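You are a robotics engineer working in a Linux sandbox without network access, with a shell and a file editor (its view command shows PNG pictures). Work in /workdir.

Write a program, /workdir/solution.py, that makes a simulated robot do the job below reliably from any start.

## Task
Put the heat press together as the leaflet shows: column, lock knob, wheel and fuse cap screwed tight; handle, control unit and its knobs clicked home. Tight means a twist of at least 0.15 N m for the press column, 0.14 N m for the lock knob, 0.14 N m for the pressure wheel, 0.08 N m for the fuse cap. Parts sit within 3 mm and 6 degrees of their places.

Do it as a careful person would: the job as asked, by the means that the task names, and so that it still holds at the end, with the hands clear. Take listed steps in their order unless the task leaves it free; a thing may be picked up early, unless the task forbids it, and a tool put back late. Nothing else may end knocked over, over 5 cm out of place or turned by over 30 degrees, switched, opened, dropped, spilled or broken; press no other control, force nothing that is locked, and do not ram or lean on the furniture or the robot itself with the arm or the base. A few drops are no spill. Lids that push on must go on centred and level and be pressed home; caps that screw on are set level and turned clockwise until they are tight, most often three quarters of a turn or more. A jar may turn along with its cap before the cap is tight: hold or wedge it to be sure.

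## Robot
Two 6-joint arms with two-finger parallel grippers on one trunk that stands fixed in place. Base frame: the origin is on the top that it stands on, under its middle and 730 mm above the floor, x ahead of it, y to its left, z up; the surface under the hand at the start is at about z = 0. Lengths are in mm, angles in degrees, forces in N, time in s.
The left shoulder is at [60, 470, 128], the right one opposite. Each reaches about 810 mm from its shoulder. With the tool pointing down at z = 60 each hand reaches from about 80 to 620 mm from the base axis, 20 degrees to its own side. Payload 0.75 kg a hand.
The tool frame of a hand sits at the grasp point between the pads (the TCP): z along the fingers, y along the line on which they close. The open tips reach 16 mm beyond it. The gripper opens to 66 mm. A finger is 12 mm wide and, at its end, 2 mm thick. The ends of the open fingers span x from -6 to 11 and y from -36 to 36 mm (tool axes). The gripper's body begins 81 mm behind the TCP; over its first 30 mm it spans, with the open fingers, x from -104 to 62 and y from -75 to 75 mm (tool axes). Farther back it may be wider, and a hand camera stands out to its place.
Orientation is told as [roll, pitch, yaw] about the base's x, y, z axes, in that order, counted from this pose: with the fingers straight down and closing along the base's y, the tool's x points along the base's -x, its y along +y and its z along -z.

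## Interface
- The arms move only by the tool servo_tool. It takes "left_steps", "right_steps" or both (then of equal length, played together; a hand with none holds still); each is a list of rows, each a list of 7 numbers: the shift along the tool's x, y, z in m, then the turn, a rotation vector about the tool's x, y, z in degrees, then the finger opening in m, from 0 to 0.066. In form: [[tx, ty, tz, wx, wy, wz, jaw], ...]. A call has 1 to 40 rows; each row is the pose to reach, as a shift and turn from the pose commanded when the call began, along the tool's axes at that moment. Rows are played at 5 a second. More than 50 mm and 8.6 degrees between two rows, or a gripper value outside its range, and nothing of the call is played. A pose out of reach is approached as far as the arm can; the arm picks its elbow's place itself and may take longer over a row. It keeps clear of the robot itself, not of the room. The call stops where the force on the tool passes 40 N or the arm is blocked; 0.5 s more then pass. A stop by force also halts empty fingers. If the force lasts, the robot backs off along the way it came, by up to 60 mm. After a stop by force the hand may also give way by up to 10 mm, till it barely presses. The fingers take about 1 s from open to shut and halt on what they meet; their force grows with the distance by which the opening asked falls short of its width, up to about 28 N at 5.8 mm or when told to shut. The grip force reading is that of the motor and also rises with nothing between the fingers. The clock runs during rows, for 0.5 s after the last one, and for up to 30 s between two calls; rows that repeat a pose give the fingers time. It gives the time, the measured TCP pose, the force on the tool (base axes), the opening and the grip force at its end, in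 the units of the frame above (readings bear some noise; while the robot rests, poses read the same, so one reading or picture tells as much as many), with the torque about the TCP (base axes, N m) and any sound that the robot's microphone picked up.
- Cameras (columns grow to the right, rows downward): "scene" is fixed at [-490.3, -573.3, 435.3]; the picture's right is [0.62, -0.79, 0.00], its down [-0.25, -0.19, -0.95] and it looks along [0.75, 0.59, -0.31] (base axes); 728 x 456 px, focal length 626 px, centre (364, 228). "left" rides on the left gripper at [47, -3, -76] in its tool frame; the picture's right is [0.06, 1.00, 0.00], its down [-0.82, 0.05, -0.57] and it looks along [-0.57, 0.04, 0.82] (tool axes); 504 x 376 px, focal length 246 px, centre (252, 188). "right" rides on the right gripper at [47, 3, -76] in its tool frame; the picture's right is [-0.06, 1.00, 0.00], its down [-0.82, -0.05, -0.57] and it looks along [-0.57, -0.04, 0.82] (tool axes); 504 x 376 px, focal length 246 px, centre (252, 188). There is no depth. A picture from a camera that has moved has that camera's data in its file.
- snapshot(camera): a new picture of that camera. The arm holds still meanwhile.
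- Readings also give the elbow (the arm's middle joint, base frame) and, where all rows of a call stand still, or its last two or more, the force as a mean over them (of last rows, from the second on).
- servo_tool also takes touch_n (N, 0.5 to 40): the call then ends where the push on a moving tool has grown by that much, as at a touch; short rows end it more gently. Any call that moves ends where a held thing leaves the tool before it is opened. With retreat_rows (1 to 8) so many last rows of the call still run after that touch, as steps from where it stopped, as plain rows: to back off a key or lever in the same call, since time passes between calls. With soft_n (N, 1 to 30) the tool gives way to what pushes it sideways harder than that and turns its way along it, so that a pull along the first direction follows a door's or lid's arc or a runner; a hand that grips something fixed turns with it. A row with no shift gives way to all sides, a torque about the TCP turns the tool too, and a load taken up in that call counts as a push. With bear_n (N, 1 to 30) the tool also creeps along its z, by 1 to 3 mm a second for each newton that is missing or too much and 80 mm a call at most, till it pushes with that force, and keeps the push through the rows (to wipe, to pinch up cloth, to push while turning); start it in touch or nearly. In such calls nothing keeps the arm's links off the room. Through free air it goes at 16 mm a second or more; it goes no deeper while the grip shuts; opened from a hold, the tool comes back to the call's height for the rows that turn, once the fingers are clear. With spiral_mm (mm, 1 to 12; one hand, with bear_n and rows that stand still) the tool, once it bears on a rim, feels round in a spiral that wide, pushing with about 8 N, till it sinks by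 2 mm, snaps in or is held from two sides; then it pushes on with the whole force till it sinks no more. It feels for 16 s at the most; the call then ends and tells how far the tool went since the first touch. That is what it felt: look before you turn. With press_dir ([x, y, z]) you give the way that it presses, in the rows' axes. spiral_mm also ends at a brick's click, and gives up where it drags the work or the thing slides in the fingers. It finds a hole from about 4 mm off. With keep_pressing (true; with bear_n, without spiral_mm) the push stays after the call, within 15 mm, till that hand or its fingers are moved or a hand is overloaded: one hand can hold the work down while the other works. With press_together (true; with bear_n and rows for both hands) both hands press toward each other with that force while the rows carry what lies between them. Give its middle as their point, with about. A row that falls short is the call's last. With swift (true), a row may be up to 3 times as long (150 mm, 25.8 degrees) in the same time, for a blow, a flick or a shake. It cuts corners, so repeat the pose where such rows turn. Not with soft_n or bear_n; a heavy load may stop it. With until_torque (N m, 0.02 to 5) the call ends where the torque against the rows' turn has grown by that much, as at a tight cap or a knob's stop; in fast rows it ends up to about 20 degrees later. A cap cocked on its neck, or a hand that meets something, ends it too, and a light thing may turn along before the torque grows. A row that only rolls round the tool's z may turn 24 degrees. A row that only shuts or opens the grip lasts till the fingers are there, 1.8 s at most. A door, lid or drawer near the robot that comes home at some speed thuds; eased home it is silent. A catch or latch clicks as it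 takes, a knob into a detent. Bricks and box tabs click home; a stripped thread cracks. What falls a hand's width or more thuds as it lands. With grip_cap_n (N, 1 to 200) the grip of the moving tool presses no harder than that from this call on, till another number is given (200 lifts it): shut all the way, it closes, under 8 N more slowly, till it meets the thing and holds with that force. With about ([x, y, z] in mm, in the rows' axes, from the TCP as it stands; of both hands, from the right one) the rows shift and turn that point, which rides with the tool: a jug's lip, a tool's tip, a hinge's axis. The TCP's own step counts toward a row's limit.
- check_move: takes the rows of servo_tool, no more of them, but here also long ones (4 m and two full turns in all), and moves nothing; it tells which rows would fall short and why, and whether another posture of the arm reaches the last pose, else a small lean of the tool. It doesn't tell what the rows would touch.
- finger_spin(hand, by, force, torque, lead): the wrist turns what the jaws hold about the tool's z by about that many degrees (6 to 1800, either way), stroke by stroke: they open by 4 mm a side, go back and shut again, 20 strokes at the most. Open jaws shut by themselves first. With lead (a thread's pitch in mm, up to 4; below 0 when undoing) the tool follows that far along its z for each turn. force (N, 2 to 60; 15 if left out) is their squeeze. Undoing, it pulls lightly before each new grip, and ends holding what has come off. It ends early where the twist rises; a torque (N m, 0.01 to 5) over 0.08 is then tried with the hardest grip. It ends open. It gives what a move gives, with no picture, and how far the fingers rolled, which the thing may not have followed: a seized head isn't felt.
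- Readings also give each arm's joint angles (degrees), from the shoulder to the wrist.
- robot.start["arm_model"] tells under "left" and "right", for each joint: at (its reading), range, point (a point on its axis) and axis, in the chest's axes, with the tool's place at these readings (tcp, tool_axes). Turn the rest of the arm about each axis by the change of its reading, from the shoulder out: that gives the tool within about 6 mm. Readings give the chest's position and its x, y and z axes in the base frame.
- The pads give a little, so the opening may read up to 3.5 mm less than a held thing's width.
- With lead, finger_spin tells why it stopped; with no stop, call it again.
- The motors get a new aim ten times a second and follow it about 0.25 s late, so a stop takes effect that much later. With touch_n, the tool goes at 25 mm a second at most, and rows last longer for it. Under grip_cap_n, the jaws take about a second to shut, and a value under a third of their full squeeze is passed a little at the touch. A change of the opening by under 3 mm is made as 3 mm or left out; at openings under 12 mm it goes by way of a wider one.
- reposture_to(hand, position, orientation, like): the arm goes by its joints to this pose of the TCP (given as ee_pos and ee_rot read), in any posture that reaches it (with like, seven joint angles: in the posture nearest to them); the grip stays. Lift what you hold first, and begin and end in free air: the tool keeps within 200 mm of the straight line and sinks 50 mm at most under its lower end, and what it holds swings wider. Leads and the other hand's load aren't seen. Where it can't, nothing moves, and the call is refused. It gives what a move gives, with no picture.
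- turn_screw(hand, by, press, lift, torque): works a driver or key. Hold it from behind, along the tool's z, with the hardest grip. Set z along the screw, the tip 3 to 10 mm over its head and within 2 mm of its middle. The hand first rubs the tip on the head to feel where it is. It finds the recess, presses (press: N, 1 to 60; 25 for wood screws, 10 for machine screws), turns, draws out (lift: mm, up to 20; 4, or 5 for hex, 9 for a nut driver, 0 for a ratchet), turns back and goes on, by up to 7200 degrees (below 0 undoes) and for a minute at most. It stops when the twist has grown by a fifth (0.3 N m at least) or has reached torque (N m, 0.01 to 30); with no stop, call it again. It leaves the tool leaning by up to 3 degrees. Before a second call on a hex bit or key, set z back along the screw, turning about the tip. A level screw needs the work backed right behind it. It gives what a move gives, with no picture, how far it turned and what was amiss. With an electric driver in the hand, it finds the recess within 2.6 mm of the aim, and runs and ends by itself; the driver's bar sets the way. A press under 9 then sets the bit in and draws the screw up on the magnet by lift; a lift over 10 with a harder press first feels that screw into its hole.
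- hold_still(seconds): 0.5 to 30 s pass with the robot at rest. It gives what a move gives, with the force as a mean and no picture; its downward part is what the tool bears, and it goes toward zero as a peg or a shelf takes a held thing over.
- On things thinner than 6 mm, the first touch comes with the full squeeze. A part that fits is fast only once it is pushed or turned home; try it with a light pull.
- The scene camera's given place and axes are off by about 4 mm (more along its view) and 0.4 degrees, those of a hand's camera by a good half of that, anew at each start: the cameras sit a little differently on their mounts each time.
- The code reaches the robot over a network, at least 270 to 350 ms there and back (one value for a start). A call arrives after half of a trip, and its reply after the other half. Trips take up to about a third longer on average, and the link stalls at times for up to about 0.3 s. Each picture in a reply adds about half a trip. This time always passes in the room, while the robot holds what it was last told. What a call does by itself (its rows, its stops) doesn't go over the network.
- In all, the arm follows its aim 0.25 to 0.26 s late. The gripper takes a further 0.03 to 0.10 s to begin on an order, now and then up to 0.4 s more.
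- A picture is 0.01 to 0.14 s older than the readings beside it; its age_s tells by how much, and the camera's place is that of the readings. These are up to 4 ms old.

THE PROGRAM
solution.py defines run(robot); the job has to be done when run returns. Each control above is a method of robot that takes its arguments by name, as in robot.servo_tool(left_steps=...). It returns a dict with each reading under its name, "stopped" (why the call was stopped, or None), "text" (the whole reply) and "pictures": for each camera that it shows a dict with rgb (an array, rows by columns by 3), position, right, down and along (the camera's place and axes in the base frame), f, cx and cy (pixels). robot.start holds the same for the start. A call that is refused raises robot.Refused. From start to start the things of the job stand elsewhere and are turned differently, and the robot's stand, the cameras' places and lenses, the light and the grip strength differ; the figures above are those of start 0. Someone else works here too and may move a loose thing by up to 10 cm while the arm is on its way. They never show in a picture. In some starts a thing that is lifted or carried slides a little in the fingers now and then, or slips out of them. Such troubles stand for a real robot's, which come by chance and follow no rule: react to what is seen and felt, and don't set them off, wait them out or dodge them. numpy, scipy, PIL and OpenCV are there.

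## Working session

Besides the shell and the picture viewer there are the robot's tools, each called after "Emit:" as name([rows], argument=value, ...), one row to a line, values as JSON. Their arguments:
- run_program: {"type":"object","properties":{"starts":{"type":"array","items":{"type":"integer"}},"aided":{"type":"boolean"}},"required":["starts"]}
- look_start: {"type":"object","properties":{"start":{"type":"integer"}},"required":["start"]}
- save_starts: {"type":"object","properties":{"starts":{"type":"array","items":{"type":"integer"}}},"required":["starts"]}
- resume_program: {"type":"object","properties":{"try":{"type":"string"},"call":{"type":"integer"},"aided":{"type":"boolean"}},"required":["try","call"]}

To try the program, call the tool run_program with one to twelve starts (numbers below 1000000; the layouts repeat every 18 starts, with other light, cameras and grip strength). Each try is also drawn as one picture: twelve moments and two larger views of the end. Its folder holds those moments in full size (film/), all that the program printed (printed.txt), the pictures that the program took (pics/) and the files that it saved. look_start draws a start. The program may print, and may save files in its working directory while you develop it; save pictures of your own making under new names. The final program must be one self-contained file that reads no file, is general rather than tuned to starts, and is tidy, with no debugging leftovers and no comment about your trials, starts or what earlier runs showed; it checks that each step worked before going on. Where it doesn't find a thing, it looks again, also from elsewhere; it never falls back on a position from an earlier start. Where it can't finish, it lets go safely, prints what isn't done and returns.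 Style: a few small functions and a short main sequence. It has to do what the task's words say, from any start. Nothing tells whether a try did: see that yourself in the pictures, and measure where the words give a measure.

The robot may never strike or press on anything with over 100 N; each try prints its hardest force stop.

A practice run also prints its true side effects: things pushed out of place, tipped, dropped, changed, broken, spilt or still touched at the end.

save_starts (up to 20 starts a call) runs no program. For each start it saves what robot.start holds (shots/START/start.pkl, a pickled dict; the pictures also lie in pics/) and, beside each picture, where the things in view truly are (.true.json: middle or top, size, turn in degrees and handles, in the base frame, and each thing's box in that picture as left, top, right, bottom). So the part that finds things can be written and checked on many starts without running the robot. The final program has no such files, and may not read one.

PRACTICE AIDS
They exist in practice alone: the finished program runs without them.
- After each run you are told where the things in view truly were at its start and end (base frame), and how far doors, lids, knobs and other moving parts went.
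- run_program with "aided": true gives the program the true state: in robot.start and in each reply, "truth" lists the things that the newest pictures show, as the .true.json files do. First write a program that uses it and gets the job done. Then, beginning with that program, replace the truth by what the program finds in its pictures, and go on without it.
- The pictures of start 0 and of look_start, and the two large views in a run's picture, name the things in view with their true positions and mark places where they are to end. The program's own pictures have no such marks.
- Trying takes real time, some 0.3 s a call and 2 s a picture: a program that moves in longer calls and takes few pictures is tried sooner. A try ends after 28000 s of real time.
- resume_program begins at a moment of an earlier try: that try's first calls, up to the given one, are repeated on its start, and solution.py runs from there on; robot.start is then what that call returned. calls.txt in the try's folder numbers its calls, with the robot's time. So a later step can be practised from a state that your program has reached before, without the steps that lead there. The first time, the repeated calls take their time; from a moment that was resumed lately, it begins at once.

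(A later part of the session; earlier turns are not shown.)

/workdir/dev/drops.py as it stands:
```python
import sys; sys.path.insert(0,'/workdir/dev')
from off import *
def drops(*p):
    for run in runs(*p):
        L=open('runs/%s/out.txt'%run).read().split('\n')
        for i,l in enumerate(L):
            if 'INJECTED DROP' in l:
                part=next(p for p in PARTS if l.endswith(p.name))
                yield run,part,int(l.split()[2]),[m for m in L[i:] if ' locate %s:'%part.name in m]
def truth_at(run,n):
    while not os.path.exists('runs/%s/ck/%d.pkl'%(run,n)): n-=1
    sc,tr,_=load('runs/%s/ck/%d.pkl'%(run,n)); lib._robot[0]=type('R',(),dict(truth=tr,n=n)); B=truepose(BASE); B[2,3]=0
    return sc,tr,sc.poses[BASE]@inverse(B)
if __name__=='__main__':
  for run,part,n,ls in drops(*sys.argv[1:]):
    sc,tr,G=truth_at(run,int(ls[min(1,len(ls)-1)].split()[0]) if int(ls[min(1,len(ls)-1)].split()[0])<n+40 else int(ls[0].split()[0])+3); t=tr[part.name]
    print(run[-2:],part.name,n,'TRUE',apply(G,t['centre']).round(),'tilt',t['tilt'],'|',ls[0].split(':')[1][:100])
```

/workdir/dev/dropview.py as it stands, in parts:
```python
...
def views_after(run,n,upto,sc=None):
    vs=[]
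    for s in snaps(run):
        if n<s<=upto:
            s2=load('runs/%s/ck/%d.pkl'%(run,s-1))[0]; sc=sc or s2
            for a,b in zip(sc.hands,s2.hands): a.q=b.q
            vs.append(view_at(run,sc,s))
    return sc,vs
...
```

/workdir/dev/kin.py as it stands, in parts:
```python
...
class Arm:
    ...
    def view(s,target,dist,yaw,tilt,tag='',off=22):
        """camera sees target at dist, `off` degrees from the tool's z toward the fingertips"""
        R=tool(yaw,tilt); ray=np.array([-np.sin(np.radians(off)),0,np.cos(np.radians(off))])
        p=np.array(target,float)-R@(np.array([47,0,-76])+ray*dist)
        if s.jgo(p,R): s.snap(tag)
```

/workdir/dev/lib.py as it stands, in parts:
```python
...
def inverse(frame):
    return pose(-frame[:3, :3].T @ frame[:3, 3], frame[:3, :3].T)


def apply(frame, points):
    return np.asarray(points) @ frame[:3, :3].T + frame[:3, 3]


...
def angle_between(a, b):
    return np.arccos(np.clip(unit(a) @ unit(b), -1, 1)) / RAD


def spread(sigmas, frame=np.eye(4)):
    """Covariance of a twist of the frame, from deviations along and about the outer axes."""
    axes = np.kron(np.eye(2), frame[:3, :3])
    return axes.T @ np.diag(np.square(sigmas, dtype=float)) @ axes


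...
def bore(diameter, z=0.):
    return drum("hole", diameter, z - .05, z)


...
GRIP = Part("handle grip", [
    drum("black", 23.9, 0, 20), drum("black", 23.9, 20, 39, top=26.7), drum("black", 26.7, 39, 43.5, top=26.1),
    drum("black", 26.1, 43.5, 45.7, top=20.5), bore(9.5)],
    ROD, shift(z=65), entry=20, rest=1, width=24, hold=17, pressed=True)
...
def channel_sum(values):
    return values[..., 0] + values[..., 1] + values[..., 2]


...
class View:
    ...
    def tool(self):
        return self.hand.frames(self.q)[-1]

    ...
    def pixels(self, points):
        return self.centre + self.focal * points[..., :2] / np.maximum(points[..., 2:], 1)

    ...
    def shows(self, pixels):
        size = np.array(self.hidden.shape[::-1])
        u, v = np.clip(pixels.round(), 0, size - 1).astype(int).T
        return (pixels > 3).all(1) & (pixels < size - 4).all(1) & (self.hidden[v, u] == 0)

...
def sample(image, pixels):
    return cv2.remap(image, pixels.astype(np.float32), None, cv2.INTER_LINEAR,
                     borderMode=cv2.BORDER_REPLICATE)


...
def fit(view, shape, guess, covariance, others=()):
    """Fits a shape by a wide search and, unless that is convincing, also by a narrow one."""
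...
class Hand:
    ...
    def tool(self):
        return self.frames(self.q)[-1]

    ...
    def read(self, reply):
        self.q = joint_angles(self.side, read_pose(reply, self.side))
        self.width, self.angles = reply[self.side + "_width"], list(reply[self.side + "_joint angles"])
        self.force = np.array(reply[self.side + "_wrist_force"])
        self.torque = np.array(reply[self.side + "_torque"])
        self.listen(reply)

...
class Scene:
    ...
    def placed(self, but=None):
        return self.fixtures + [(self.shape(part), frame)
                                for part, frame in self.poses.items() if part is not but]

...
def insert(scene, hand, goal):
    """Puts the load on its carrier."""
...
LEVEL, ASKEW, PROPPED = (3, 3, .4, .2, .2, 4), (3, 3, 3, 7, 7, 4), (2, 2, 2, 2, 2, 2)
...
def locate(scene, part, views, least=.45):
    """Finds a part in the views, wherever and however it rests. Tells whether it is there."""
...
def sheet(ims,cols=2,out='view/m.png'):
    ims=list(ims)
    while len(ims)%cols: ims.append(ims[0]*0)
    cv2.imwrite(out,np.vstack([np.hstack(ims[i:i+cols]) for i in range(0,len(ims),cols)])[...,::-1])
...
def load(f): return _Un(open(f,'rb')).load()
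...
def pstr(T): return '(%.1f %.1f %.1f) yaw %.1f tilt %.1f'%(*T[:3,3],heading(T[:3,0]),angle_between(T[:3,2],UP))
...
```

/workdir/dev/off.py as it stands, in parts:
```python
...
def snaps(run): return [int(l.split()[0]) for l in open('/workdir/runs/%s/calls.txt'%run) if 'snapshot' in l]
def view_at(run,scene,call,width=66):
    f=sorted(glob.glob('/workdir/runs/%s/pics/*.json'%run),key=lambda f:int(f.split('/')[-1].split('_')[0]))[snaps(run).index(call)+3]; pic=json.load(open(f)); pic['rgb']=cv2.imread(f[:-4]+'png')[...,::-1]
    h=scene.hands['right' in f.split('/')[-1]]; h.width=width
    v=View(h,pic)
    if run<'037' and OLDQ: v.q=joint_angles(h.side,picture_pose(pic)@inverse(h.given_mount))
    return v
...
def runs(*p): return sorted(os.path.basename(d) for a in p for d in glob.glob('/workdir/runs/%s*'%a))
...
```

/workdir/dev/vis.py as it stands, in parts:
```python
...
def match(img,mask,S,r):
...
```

```bash
cd /workdir; awk '/CHECKPOINT handle rod/{f=1} /CHECKPOINT handle grip/{f=0} f' runs/049_start72/out.txt | grep -v 'settle\|push \| see base\| see press arm' | cut -c1-170 | head -75; python3 - <<'E'
import glob,re,numpy as np
rows=[]
for f in sorted(glob.glob('runs/04[4-9]*/out.txt')):
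    L=open(f).read().split('\n'); name=None
    for i,l in enumerate(L):
        if l.startswith('#####'): name=re.split(' left | right ',l[6:])[0]
        m=re.match(r'\s+peck (\d) stuck at (\S+) \[(.*?)\]',l)
        if m:
            v=np.array(m[3].split(),float); nxt=next((x for x in L[i+1:] if re.search('peck|TROUBLE|CHECKPOINT',x)),'')
            if 'peck' in nxt and not re.search('peck 0',nxt): continue
            if np.hypot(*v[:2])>3.0: rows.append((f[5:18],name,m[1],m[2],v,nxt[:60]))
for r in rows: print(*r)
E
```

```text
== CHECKPOINT handle rod real 2044 cpu 175 call 807
 811 locate handle grip: 0.40 s0.64 q0.63 (110 -128) L-108 | 0.40 s0.64 q0.63 (110 -128) L72 | 0.35 s0.64 q0.54 (111 -127) L76
 811 see handle grip q0.75 n79 d[-0.5 -1.8  1.8 -8.2  0.  -0. ]
 811 see handle grip q0.61 n76 d[ 0.9  0.3 -0.4  0.  -0.  -0. ]
##### handle grip right cost 132 lean 70 True
 844 see handle grip q0.56 n114 d[-1.1  0.4  2.3 -0.   0.  -0. ]
 850 see handle grip q0.37 n154 d[-0.8 -0.1  0.8  0.2  0.  -0. ]
   at grasp [ 0.61  0.52  0.29  0.16  0.2  -0.74]
   width 24.6
 853 load handle grip q0.42 n123 d[ 0.4  0.5  0.1 -0.4 -1.2  0.1]
 855 load handle grip q0.19 n74 d[ 0.7 -0.4 -0.1 -0.  -1.8  0. ]
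 855 see handle rod q0.84 n30 d[ 0.4 -0.1 -0.2  0.   0.  -0. ]
   dipped to 21.2/13.0 [ 1.06  2.11 21.16]
   peck 0 stuck at 21.0 [ 1.06  2.11 22.16] [-3.1 -4.   9.3]
 872 load handle grip q0.21 n70 d[ 0.5 -0.1 -0.1 -0.1 -1.4  0. ]
 872 see handle rod q0.80 n24 d[ 0.4  0.2 -0.7  0.   0.  -0. ]
   [877 servo_tool t=1972.5] the right tool went since the first touch: [3.3, -1.4, -0.9]
   dipped to 20.9/15.0 [ 3.6  -1.93 20.87]
   peck 1 stuck at 20.9 [ 3.6  -1.93 21.87] [-1.2 -1.3 -1.6]
 881 load handle grip q0.24 n70 d[ 0.5 -0.2  0.1 -0.2 -1.6  0. ]
 881 see handle rod q0.83 n23 d[ 0.2 -0.1  0.1  0.   0.  -0. ]
   [887 servo_tool t=2004.5] the right tool went since the first touch: [-0.5, -0.8, -0.4]
   dipped to 21.1/14.9 [ 0.06 -0.6  21.06]
   peck 2 stuck at 21.1 [-1.94 -0.6  22.06] [-0.8 -1.  -0.5]
 891 load handle grip q0.26 n72 d[ 0.4 -0.3 -0.  -0.1 -1.1  0. ]
 891 see handle rod q0.93 n27 d[-0.1 -0.5  1.   0.  -0.   0. ]
   [896 servo_tool t=2034.4] the right tool went since the first touch: [5.5, -2.8, -0.5]
   dipped to 20.8/15.1 [ 5.06 -2.73 20.81]
   peck 3 stuck at 20.8 [ 5.06 -0.73 21.81] [-2.3 -2.2 -2.1]
 900 load handle grip q0.25 n72 d[ 0.5 -0.3 -0.  -0.  -1.3 -0. ]
 900 see handle rod q0.88 n24 d[ 0.2 -0.1  0.2  0.   0.1 -0. ]
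   [906 servo_tool t=2065.8] the right tool went since the first touch: [4.1, -4.3, -0.5]
   dipped to 20.6/14.8 [ 4.04 -4.15 20.57]
   peck 4 stuck at 20.6 [ 6.04 -4.15 21.57] [-0.7 -0.8 -1.1]
 911 load handle grip q0.25 n74 d[ 0.4  1.4  0.  -0.7 -1.4  0.3]
 911 see handle rod q0.68 n21 d[ 0.2 -0.2  0.2  0.   0.1 -0. ]
   [917 servo_tool t=2099.6] the right tool went since the first touch: [0.0, -0.8, -0.4]
   dipped to 20.8/14.6 [ 0.87 -0.98 20.82]
   peck 5 stuck at 20.8 [ 0.87 -2.98 21.82] [-1.8 -1.5 -1.1]
!!!!! TROUBLE 920 the handle grip does not go into its place
 923 load handle grip q0.45 n120 d[ 0.6 -0.9 -0.1  0.1 -1.5 -0.1]
   dipped to 0.1/-4.0 [0.23 0.38 0.05]
 935 locate handle grip: 0.40 s0.59 q0.67 (112 -128) L80 | 0.36 s0.59 q0.61 (112 -128) L-100 | 0.30 s0.59 q0.50 (112 -126) L81
 935 see handle grip q0.77 n77 d[ 1.  -0.8 -0.1 -0.6 -0.   0. ]
 935 see handle grip q0.69 n98 d[ 1.6  0.1  0.5 -0.4  0.  -0. ]
##### handle grip right cost 145 lean 70 True
 974 see handle grip q0.58 n94 d[ 1.2  0.2 -0.5 -0.  -0.  -0. ]
 979 see handle grip q0.60 n140 d[-0.2 -0.1 -0.3  0.3 -0.1 -0. ]
   at grasp [ 0.25 -0.43 -0.7   0.23  0.45 -0.29]
   width 23.7
 982 load handle grip q0.82 n95 d[ 0.8 -0.1  0.1 -0.1 -2.5 -0.1]
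 984 load handle grip q0.62 n96 d[ 0.2  0.3 -0.1  0.2 -0.5  0. ]
 984 see handle rod q0.69 n25 d[ 0.8 -0.3 -0.1  0.   0.1 -0. ]
   dipped to 11.9/13.0 [ 1.4   0.17 11.88]
   peck 0 stuck at -0.3 [-0.58 -0.16  0.72] [4.5 6.8 9. ]
   [1000 servo_tool t=2223.3] heard: snap
 1006 see handle rod q0.00 n0 d[0. 0. 0. 0. 0. 0.]
 1006 see handle grip q0.85 n74 d[-0.4 -1.  -1.2  0.4 -0.2  0.1]
 1008 see handle rod q0.77 n12 d[ 0.   0.2  0.2 -0.  -0.  -0. ]
 1008 see handle grip q0.94 n96 d[-0.   0.3 -0.1  0.6  0.  -0. ]
   seated? True [-0.27 -0.94 -0.89 -0.88 -0.    0.  ] None 
044_start63/o fuse 1 -0.2 [-1.1  -3.22 24.28] == CHECKPOINT fuse real 2325 cpu 191 call 1073
045_start37/o handle rod 1 -13.6 [ -6.6    3.11 -12.55] !!!!! TROUBLE 955 the handle rod does not sit in its place
045_start39/o lock knob 5 4.8 [ -3.05 -11.73  12.16] !!!!! TROUBLE 831 the lock knob does not go into its place
045_start39/o lock knob 5 3.4 [-5.97 -7.09 10.76] !!!!! TROUBLE 933 the lock knob does not go into its place
045_start39/o lock knob 5 3.8 [-8.05 -4.09 11.21] !!!!! TROUBLE 1036 the lock knob does not go into its place
045_start39/o lock knob 5 3.1 [ -7.76 -12.51  10.58] !!!!! TROUBLE 1138 the lock knob does not go into its place
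045_start40/o fuse 1 -2.0 [ 1.57  3.88 22.51] == CHECKPOINT fuse real 866 cpu 148 call 397
045_start42/o heat knob 5 10.5 [11.01 -9.95 11.64] !!!!! TROUBLE 618 the heat knob does not go into its place
045_start42/o heat knob 2 -1.0 [-12.02   6.52  -0.06] !!!!! TROUBLE 692 the heat knob does not sit in its place
045_start42/o heat knob 5 8.6 [-3.34 -1.49  9.64] !!!!! TROUBLE 771 the heat knob does not go into its place
045_start42/o heat knob 5 5.8 [-9.81 -9.84  6.82] !!!!! TROUBLE 864 the heat knob does not go into its place
045_start45/o fuse 2 -2.6 [ 6.05 -3.15 21.94] !!!!! TROUBLE 1351 the fuse does not go home
046_start66/o fuse 1 -1.1 [ 0.94  3.11 23.38] == CHECKPOINT fuse real 2466 cpu 203 call 1113
047_start1118 spacer tube 0 -1.6 [ 1.69 -2.58 -1.58] == CHECKPOINT spacer tube real 810 cpu 117 call 281
047_start1118 handle grip 5 19.5 [ 2.94 -3.32 20.54] !!!!! TROUBLE 1374 the handle grip does not go into its plac
047_start1118 handle grip 5 19.3 [ 3.45 -2.74 20.35] !!!!! TROUBLE 1457 the handle grip does not go into its plac
047_start1118 handle grip 5 19.7 [ 3.13 -1.9  20.69] !!!!! TROUBLE 1563 the handle grip does not go into its plac
047_start1138 fuse cap 5 5.9 [1.48 3.51 7.94] !!!!! TROUBLE 1215 the fuse cap does not go into its place
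047_start1138 fuse cap 5 3.4 [-0.96 -6.44  5.38] !!!!! TROUBLE 1308 the fuse cap does not go into its place
047_start1138 fuse cap 5 3.3 [ 1.2  -3.45  5.33] !!!!! TROUBLE 1400 the fuse cap does not go into its place
047_start1138 fuse cap 5 3.5 [3.65 1.37 5.55] !!!!! TROUBLE 1494 the fuse cap does not go into its place
047_start1157 coil spring 4 -1.1 [ 4.55  0.15 -1.06] !!!!! TROUBLE 615 the coil spring does not sit in its place
047_start1217 heat knob 1 0.8 [11.21 -8.21  1.77] !!!!! TROUBLE 1470 the heat knob does not sit in its place
047_start1217 heat knob 5 -0.8 [  9.31 -10.13   0.25] !!!!! TROUBLE 1679 the heat knob does not sit in its place
047_start1217 heat knob 2 -0.7 [-10.59   8.62   0.26] !!!!! TROUBLE 1869 the heat knob does not sit in its place
047_start1217 heat knob 5 -1.9 [ 7.81 -9.59 -0.93] !!!!! TROUBLE 2083 the heat knob does not sit in its place
048_start1263 control unit 3 0.7 [10.17  0.54  1.  ] == CHECKPOINT control unit real 2486 cpu 572 call 914
048_start1303 handle rod 3 -7.1 [ 2.42  4.49 -6.08] !!!!! TROUBLE 1304 the handle rod does not sit in its place
048_start1323 lock knob 1 0.4 [11.14 11.91  8.04] !!!!! TROUBLE 683 the lock knob does not sit in its place
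048_start1323 lock knob 4 1.8 [7.86 6.53 9.25] !!!!! TROUBLE 813 the lock knob does not sit in its place
048_start1323 lock knob 1 1.8 [7.15 1.48 9.31] !!!!! TROUBLE 914 the lock knob does not sit in its place
048_start1363 control unit 5 18.5 [-6.39 -8.14 34.57] !!!!! TROUBLE 1493 the control unit does not go into its pla
048_start1363 control unit 5 18.5 [ -2.26 -15.15  35.5 ] !!!!! TROUBLE 1602 the control unit does not go into its pla
048_start1363 control unit 5 18.5 [-3.91 -2.16 35.13] !!!!! TROUBLE 1720 the control unit does not go into its pla
048_start1363 control unit 5 18.5 [ -7.38 -12.49  35.17] !!!!! TROUBLE 1832 the control unit does not go into its pla
048_start1363 control unit 5 18.5 [-2.61 -9.86 35.49] !!!!! TROUBLE 1942 the control unit does not go into its pla
048_start1363 control unit 5 18.5 [-8.23 -7.01 34.97] !!!!! TROUBLE 2046 the control unit does not go into its pla
048_start1405 fuse cap 5 5.5 [-5.87 -8.12  7.56] !!!!! TROUBLE 1466 the fuse cap does not go into its place
049_start72/o handle grip 5 20.8 [ 0.87 -2.98 21.82] !!!!! TROUBLE 920 the handle grip does not go into its place
049_start74/o fuse 1 -0.6 [-2.07  2.34 23.86] == CHECKPOINT fuse real 2586 cpu 183 call 1082
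049_start75/o lock knob 1 -0.7 [-9.1  -9.25  6.75] !!!!! TROUBLE 645 the lock knob does not sit in its place
```

```bash
cd /workdir; cat dev/locbench.py | head -40; ls runs/049_start72/pics | head -5; ls runs/049_start72/o | grep grip
```

```text
import sys,time; sys.path.insert(0,'/workdir/dev')
from dropview import *
J=[]; lib.judged=lambda part,s=None,f=None,q=None: s is not None and J.append((q*s,s,q,f))
M=[]; lib.P=lambda *a:M.append(' '.join(map(str,a)))
for run in runs(*sys.argv[1:]):
    last=None
    for l in open('runs/%s/out.txt'%run):
        m=re.match(r' (\d+) locate (.*?): \S+ s(\S+) q(\S+) \(.*?\) (\w)',l)
        if m: last=m
        if l.startswith('#####') and last and float(last[4])<.7:
            part=next(p for p in PARTS if p.name==last[2]); n=int(last[1]); S=[s for s in snaps(run) if s<=n]
            sc,vs=views_after(run,S[-3],n)
            sc.fixtures=[(next((p.stand for p in PARTS if p.stand and np.array_equal(p.stand[0].corners,s[0].corners)),s),f) for s,f in sc.fixtures]
            J.clear(); M.clear(); t0=time.time(); ok=locate(sc,part,vs)
            print(run[-2:],part.name,last[4],ok,M and pstr(sc.poses[part]),' '.join('q%.2f'%j[2] for j in J[:2]),'..',' '.join('q%.2f'%j[2] for j in sorted(J[2:],key=lambda j:-j[2])[:2]),'%.0fs'%(time.time()-t0),flush=True)
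000_left.json
000_left.png
000_right.json
000_right.png
000_scene.json
0047_see_grip.jpg
0811_see_grip.jpg
0844_see_grip.jpg
0850_see_grip.jpg
0853_load_grip.jpg
0855_load_grip.jpg
0872_load_grip.jpg
0881_load_grip.jpg
0891_load_grip.jpg
0900_load_grip.jpg
0911_load_grip.jpg
0923_load_grip.jpg
0935_see_grip.jpg
0974_see_grip.jpg
0979_see_grip.jpg
0982_load_grip.jpg
0984_load_grip.jpg
1006_see_grip.jpg
1008_see_grip.jpg
```

```bash
cd /workdir; cat dev/off.py dev/dropview.py | head -70
```

```text
import sys; sys.path.insert(0,'/workdir/dev')
import lib,json,glob,re,os
from lib import *
lib.P=print; lib.seen=lambda *a:None; lib.judged=lambda *a:None
def ck(run,name):
    for l in open('/workdir/runs/%s/out.txt'%run):
        if l.startswith('== CHECKPOINT '+name): n=int(l.split()[-1]); return load('/workdir/runs/%s/ck/%d.pkl'%(run,n))[0],n
    return None,None
def snaps(run): return [int(l.split()[0]) for l in open('/workdir/runs/%s/calls.txt'%run) if 'snapshot' in l]
def view_at(run,scene,call,width=66):
    f=sorted(glob.glob('/workdir/runs/%s/pics/*.json'%run),key=lambda f:int(f.split('/')[-1].split('_')[0]))[snaps(run).index(call)+3]; pic=json.load(open(f)); pic['rgb']=cv2.imread(f[:-4]+'png')[...,::-1]
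    h=scene.hands['right' in f.split('/')[-1]]; h.width=width
    v=View(h,pic)
    if run<'037' and OLDQ: v.q=joint_angles(h.side,picture_pose(pic)@inverse(h.given_mount))
    return v
OLDQ=[1]
def calls(run,what): return sorted({int(l.split()[0]) for l in open('/workdir/runs/%s/out.txt'%run) if re.match(r' \d+ '+what,l)})
def runs(*p): return sorted(os.path.basename(d) for a in p for d in glob.glob('/workdir/runs/%s*'%a))
Hand.allows=lambda s,tools,jaw: (ORACLE.append(1),max(crowding(apply(t,hand_points(jaw))) for t in tools)<26)[1]
ORACLE=[]
import sys; sys.path.insert(0,'/workdir/dev')
from drops import *
def views_after(run,n,upto,sc=None):
    vs=[]
    for s in snaps(run):
        if n<s<=upto:
            s2=load('runs/%s/ck/%d.pkl'%(run,s-1))[0]; sc=sc or s2
            for a,b in zip(sc.hands,s2.hands): a.q=b.q
            vs.append(view_at(run,sc,s))
    return sc,vs
def case(run,part,n,ls):
    m=int(ls[0].split()[0]); _,tr,G=truth_at(run,m+3); t=tr[part.name]; sc,vs=views_after(run,n,m)
    sc.fixtures=[(next((p.stand for p in PARTS if p.stand and np.array_equal(p.stand[0].corners,s[0].corners)),s),f) for s,f in sc.fixtures]
    B=truepose(BASE); return sc,vs,np.array(t['centre'])+(sc.poses[BASE]-B)[:3,3]*(1,1,0),t
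if __name__=='__main__':
  ims=[]
  for run,part,n,ls in drops('045'):
    if part not in (COLUMN,ROD,FUSE,SPRING,LOCK,HEAT_KNOB): continue
    sc,vs,c,t=case(run,part,n,ls)
    v=max(vs,key=lambda v:v.shows(v.pixels(apply(inverse(v.camera),c+lattice((-15,15),(-15,15),[0])))).sum()); p=apply(inverse(v.camera),c); u=v.pixels(p); h=max(part.size.max()*.7,30)*v.focal/p[2]
    im=cv2.warpAffine(np.clip(v.image,0,255).astype(np.uint8),np.array([[110/h,0,110-u[0]*110/h],[0,110/h,110-u[1]*110/h]]),(220,220),flags=cv2.INTER_CUBIC)
    cv2.putText(im,run[-2:]+' '+part.name,(2,10),0,.4,(255,0,0)); ims.append((PARTS.index(part),im))
  sheet([i for _,i in sorted(ims,key=lambda x:x[0])],7)
```

```bash
cd /workdir; cat > dev/gripends.py <<'E'
from off import *
for run in runs(*sys.argv[1:]):
    out=[]
    for l in open('runs/%s/out.txt'%run):
        m=re.match(r' (\d+) (see|load) handle grip q(\S+)',l)
        if m and int(m[1])>100 and int(m[1]) in snaps(run):
            n=int(m[1]); sc=load('runs/%s/ck/%d.pkl'%(run,n-1))[0]
            if GRIP in sc.fitted: continue
            h=[h for h in sc.hands if h.load]
            w=h[0].width if h else 66
            v=view_at(run,sc,n,w); v.opening=w
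            if m[2]=='see':
                if GRIP not in sc.poses: continue
                f=sc.poses[GRIP]
                v=view_at(run,sc,n,34)
            else: f=v.tool@v.hand.grasp
            q=[fit(v,GRIP.shape,g,spread((1.5,1.5,1.5,2,2,2),g),sc.placed(but=GRIP)).quality for g in (f,f@GRIP.upended)]
            out.append('%s%d %.2f/%.2f'%(m[2][0],n,*q))
    print(run,' '.join(out[:12]))
E
python3 dev/gripends.py 049
```

```text
049_start72 s811 0.79/0.49 s811 0.79/0.49 s844 0.59/0.75 s850 0.37/0.84 l853 0.54/0.83 l855 0.36/0.66 l872 0.42/0.75 l881 0.38/0.73 l891 0.33/0.70 l900 0.32/0.71 l911 0.46/0.75 l923 0.56/0.87
049_start73 s770 0.99/0.58 s770 0.99/0.58 s812 0.99/0.51 s818 0.98/0.58 l821 0.95/0.64 l824 0.97/0.69 s836 0.71/0.47 s836 0.71/0.47 s839 0.99/0.66 s846 0.97/0.63 l849 0.91/0.60 l851 0.96/0.55
049_start74 s787 0.99/0.69 s787 0.99/0.69 s789 0.98/0.60 s794 0.94/0.46 l797 0.97/0.48 l799 0.98/0.54
049_start75 s869 0.74/0.65 s869 0.74/0.65 s922 0.98/0.51 s927 0.99/0.55 l930 0.96/0.49 l932 0.93/0.42 s949 0.68/0.53 s949 0.68/0.53 s1013 0.99/0.62 s1023 0.97/0.56 l1026 0.94/0.53 l1028 0.96/0.51
049_start76 s975 0.77/0.58 s975 0.77/0.58 s1032 0.95/0.43 s1039 0.89/0.40 l1042 0.91/0.53 l1045 0.92/0.61
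049_start77 s744 0.97/0.64 s744 0.97/0.64 s783 0.76/0.48 s789 0.77/0.40 l792 0.96/0.57 l794 0.95/0.63 s809 0.85/0.54 s809 0.85/0.54 s865 0.99/0.62 s870 0.97/0.47 l873 0.96/0.47 l875 0.96/0.53
049_start78 
049_start79 s888 0.97/0.63 s888 0.97/0.63 s890 0.99/0.60 s897 0.98/0.49 l900 0.98/0.50 l902 0.97/0.51
049_start80 s833 0.80/0.53 s833 0.80/0.53 s979 0.97/0.52 s986 0.95/0.53 l989 0.83/0.52 l991 0.96/0.51
049_start89 s778 0.97/0.65 s778 0.97/0.65 s817 0.77/0.50 s822 0.70/0.40 l825 0.91/0.60 l827 0.67/0.58
```

```bash
cd /workdir; python3 - <<'E'
import sys; sys.path.insert(0,'dev')
from off import *
run='049_start72'; S=[s for s in snaps(run) if 807<s<=850]; print(S); ims=[]
sc=load('runs/%s/ck/%d.pkl'%(run,849))[0]; f=sc.poses[GRIP]
for n in S:
    s2=load('runs/%s/ck/%d.pkl'%(run,n-1))[0]; v=view_at(run,s2,n)
    p=apply(inverse(v.camera),apply(f,GRIP.top/2)); u=v.pixels(p); h=45*v.focal/p[2]
    ims.append(cv2.warpAffine(np.clip(v.image,0,255).astype(np.uint8),np.array([[150/h,0,150-u[0]*150/h],[0,150/h,150-u[1]*150/h]]),(300,300),flags=cv2.INTER_CUBIC)); print(n,p)
sheet(ims,4)
E
```

```text
[809, 811, 844, 850]
809 [  3.79 -47.76 148.77]
811 [  4.98 -49.39 150.78]
844 [ -0.48 -43.98 108.  ]
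850 [ -0.09 -13.59  87.29]
```

View /workdir/view/m.png

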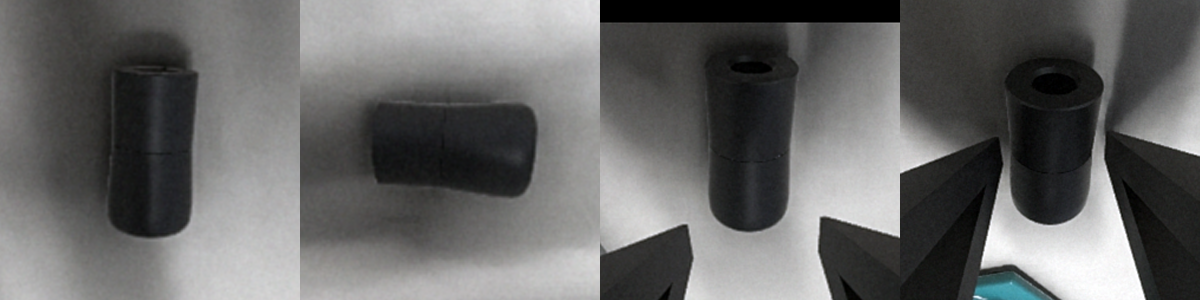

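```bash
cd /workdir; cat > dev/gripends2.py <<'E'
from dropview import *
for run in runs(*sys.argv[1:]):
    for l in open('runs/%s/out.txt'%run):
        m=re.match(r' (\d+) locate handle grip',l)
        if m and int(m[1])>100:
            n=int(m[1]); S=[s for s in snaps(run) if s<=n]; sc,vs=views_after(run,S[-3],n)
            if not locate(sc,GRIP,vs): print(run,n,'not found'); continue
            f=sc.poses[GRIP]; out=[]
            for sg in (LEVEL,(2,2,2,3,3,5),ASKEW):
                out+=['%.2f/%.2f'%tuple(fit(v,GRIP.shape,g,spread(sg,g),sc.placed(but=GRIP)).quality for g in (f,f@GRIP.upended)) for v in vs]+['|']
            print(run,n,pstr(f),*out,flush=True)
E
python3 dev/gripends2.py 049
```

```text
049_start72 811 (115.1 -107.0 13.4) yaw -122.9 tilt 90.0 0.74/0.66 0.63/0.75 | 0.72/0.67 0.64/0.81 | 0.73/0.65 0.63/0.86 |
049_start72 935 (108.5 -150.4 13.4) yaw 80.7 tilt 90.0 0.64/0.62 0.76/0.60 | 0.70/0.69 0.79/0.67 | 0.76/0.63 0.79/0.64 |
049_start73 770 (92.5 -75.8 13.1) yaw 122.6 tilt 90.0 0.94/0.50 0.99/0.61 | 0.95/0.66 0.98/0.63 | 0.98/0.65 0.99/0.63 |
049_start73 836 (135.3 -96.5 13.3) yaw -105.4 tilt 90.0 0.68/0.66 0.72/0.58 | 0.71/0.70 0.73/0.63 | 0.75/0.68 0.78/0.61 |
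049_start74 787 (287.6 -338.5 18.8) yaw 100.9 tilt 89.9 0.69/0.71 0.95/0.67 | 0.73/0.69 0.97/0.64 | 0.75/0.71 0.99/0.64 |
049_start75 869 (37.8 -96.3 13.2) yaw 44.2 tilt 89.9 0.97/0.73 0.71/0.67 | 0.99/0.77 0.73/0.75 | 0.99/0.71 0.75/0.70 |
049_start75 949 (248.0 -93.4 18.5) yaw 124.9 tilt 90.0 0.71/0.72 0.70/0.63 | 0.74/0.73 0.69/0.62 | 0.78/0.74 0.74/0.65 |
049_start76 975 (138.5 -68.0 13.3) yaw 103.9 tilt 90.0 0.96/0.64 0.73/0.63 | 0.97/0.66 0.77/0.67 | 0.99/0.66 0.79/0.68 |
049_start77 744 (177.9 -339.8 12.5) yaw -171.8 tilt 88.3 0.77/0.68 0.94/0.66 | 0.79/0.74 0.97/0.67 | 0.79/0.75 0.96/0.71 |
049_start77 809 (140.2 68.0 13.1) yaw 116.6 tilt 90.0 0.76/0.61 0.70/0.45 | 0.84/0.56 0.96/0.61 | 0.84/0.65 0.96/0.66 |
049_start78 760 not found
049_start79 888 (250.6 -290.6 18.8) yaw 135.1 tilt 90.0 0.74/0.77 0.99/0.68 | 0.79/0.81 0.96/0.67 | 0.81/0.80 0.97/0.69 |
049_start80 833 (220.0 -77.2 17.6) yaw -68.1 tilt 88.0 0.68/0.51 0.81/0.58 | 0.76/0.52 0.82/0.61 | 0.83/0.58 0.84/0.57 |
049_start89 778 (263.5 -304.8 19.0) yaw 167.2 tilt 90.0 0.74/0.71 0.94/0.68 | 0.83/0.71 0.99/0.70 | 0.84/0.75 0.99/0.66 |
```

```bash
cd /workdir; cat > dev/gripends3.py <<'E'
from dropview import *
def terms(scene,view,part,frame):
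    r=fit(view, part.shape, frame, spread((2,2,2,3,3,5), frame), scene.placed(but=part))
    frame = inverse(view.camera) @ r.pose
    rings = view.pixels(np.array([apply(frame, bore(diameter).upper) for diameter in (3, 6, 9, 12, 14, 16.5)]))
    light = channel_sum(sample(view.image, rings)); a=angle_between(frame[:3, 2], frame[:3, 3])
    return np.array([r.quality,(.55 - np.percentile(light[:-1], 6) / (np.median(light[-1]) + 1)) * (a<65 and view.shows(rings[0]).all()),a])
for run in runs(*sys.argv[1:]):
    for l in open('runs/%s/out.txt'%run):
        m=re.match(r' (\d+) locate handle grip',l)
        if m and int(m[1])>100:
            n=int(m[1]); S=[s for s in snaps(run) if s<=n]; N=[s for s in snaps(run) if s>n][0]; sc,vs=views_after(run,S[-3],N)
            if not locate(sc,GRIP,vs[:2]): print(run,n,'not found'); continue
            f=sc.poses[GRIP]; out=[]
            for v in vs:
                a,b=terms(sc,v,GRIP,f),terms(sc,v,GRIP,f@GRIP.upended); out.append('outl %+.2f bore %+.2f (%3.0f) |'%(*(a-b)[:2],a[2]))
            print(run,n,*out,flush=True)
E
python3 dev/gripends3.py 049
```

```text
049_start72 811 outl +0.05 bore +0.00 (115) | outl -0.17 bore +0.00 ( 99) | outl -0.21 bore -0.00 (130) |
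049_start72 935 outl +0.01 bore +0.00 ( 79) | outl +0.12 bore +0.00 ( 98) | outl +0.09 bore +0.00 ( 93) |
049_start73 770 outl +0.29 bore +0.00 ( 88) | outl +0.35 bore +0.53 ( 56) | outl +0.43 bore +0.00 (106) |
049_start73 836 outl +0.01 bore +0.00 ( 87) | outl +0.10 bore +0.00 (111) | outl +0.37 bore +0.00 (101) |
049_start74 787 outl +0.04 bore +0.00 ( 92) | outl +0.34 bore +0.00 (102) | outl +0.30 bore +0.00 (106) |
049_start75 869 outl +0.22 bore +0.00 ( 97) | outl -0.02 bore +0.00 ( 93) | outl +0.33 bore +0.00 (102) |
049_start75 949 outl +0.00 bore +0.00 ( 97) | outl +0.07 bore +0.00 ( 81) | outl +0.38 bore +0.00 (102) |
049_start76 975 outl +0.32 bore +0.00 ( 99) | outl +0.10 bore +0.00 ( 80) | outl +0.43 bore +0.00 (118) |
049_start77 744 outl +0.04 bore +0.00 ( 97) | outl +0.30 bore +0.00 ( 77) | outl +0.27 bore +0.00 (102) |
049_start77 809 outl +0.28 bore +0.00 (105) | outl +0.35 bore +0.35 (133) | outl +0.37 bore +0.00 (110) |
049_start78 760 not found
049_start79 888 outl -0.02 bore +0.00 ( 98) | outl +0.29 bore +0.00 (100) | outl +0.33 bore +0.00 (107) |
049_start80 833 outl +0.25 bore +0.00 (113) | outl +0.21 bore +0.51 ( 63) | outl +0.36 bore +0.00 (102) |
049_start89 778 outl +0.12 bore +0.00 (106) | outl +0.29 bore +0.00 ( 98) | outl +0.21 bore +0.00 (125) |
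```

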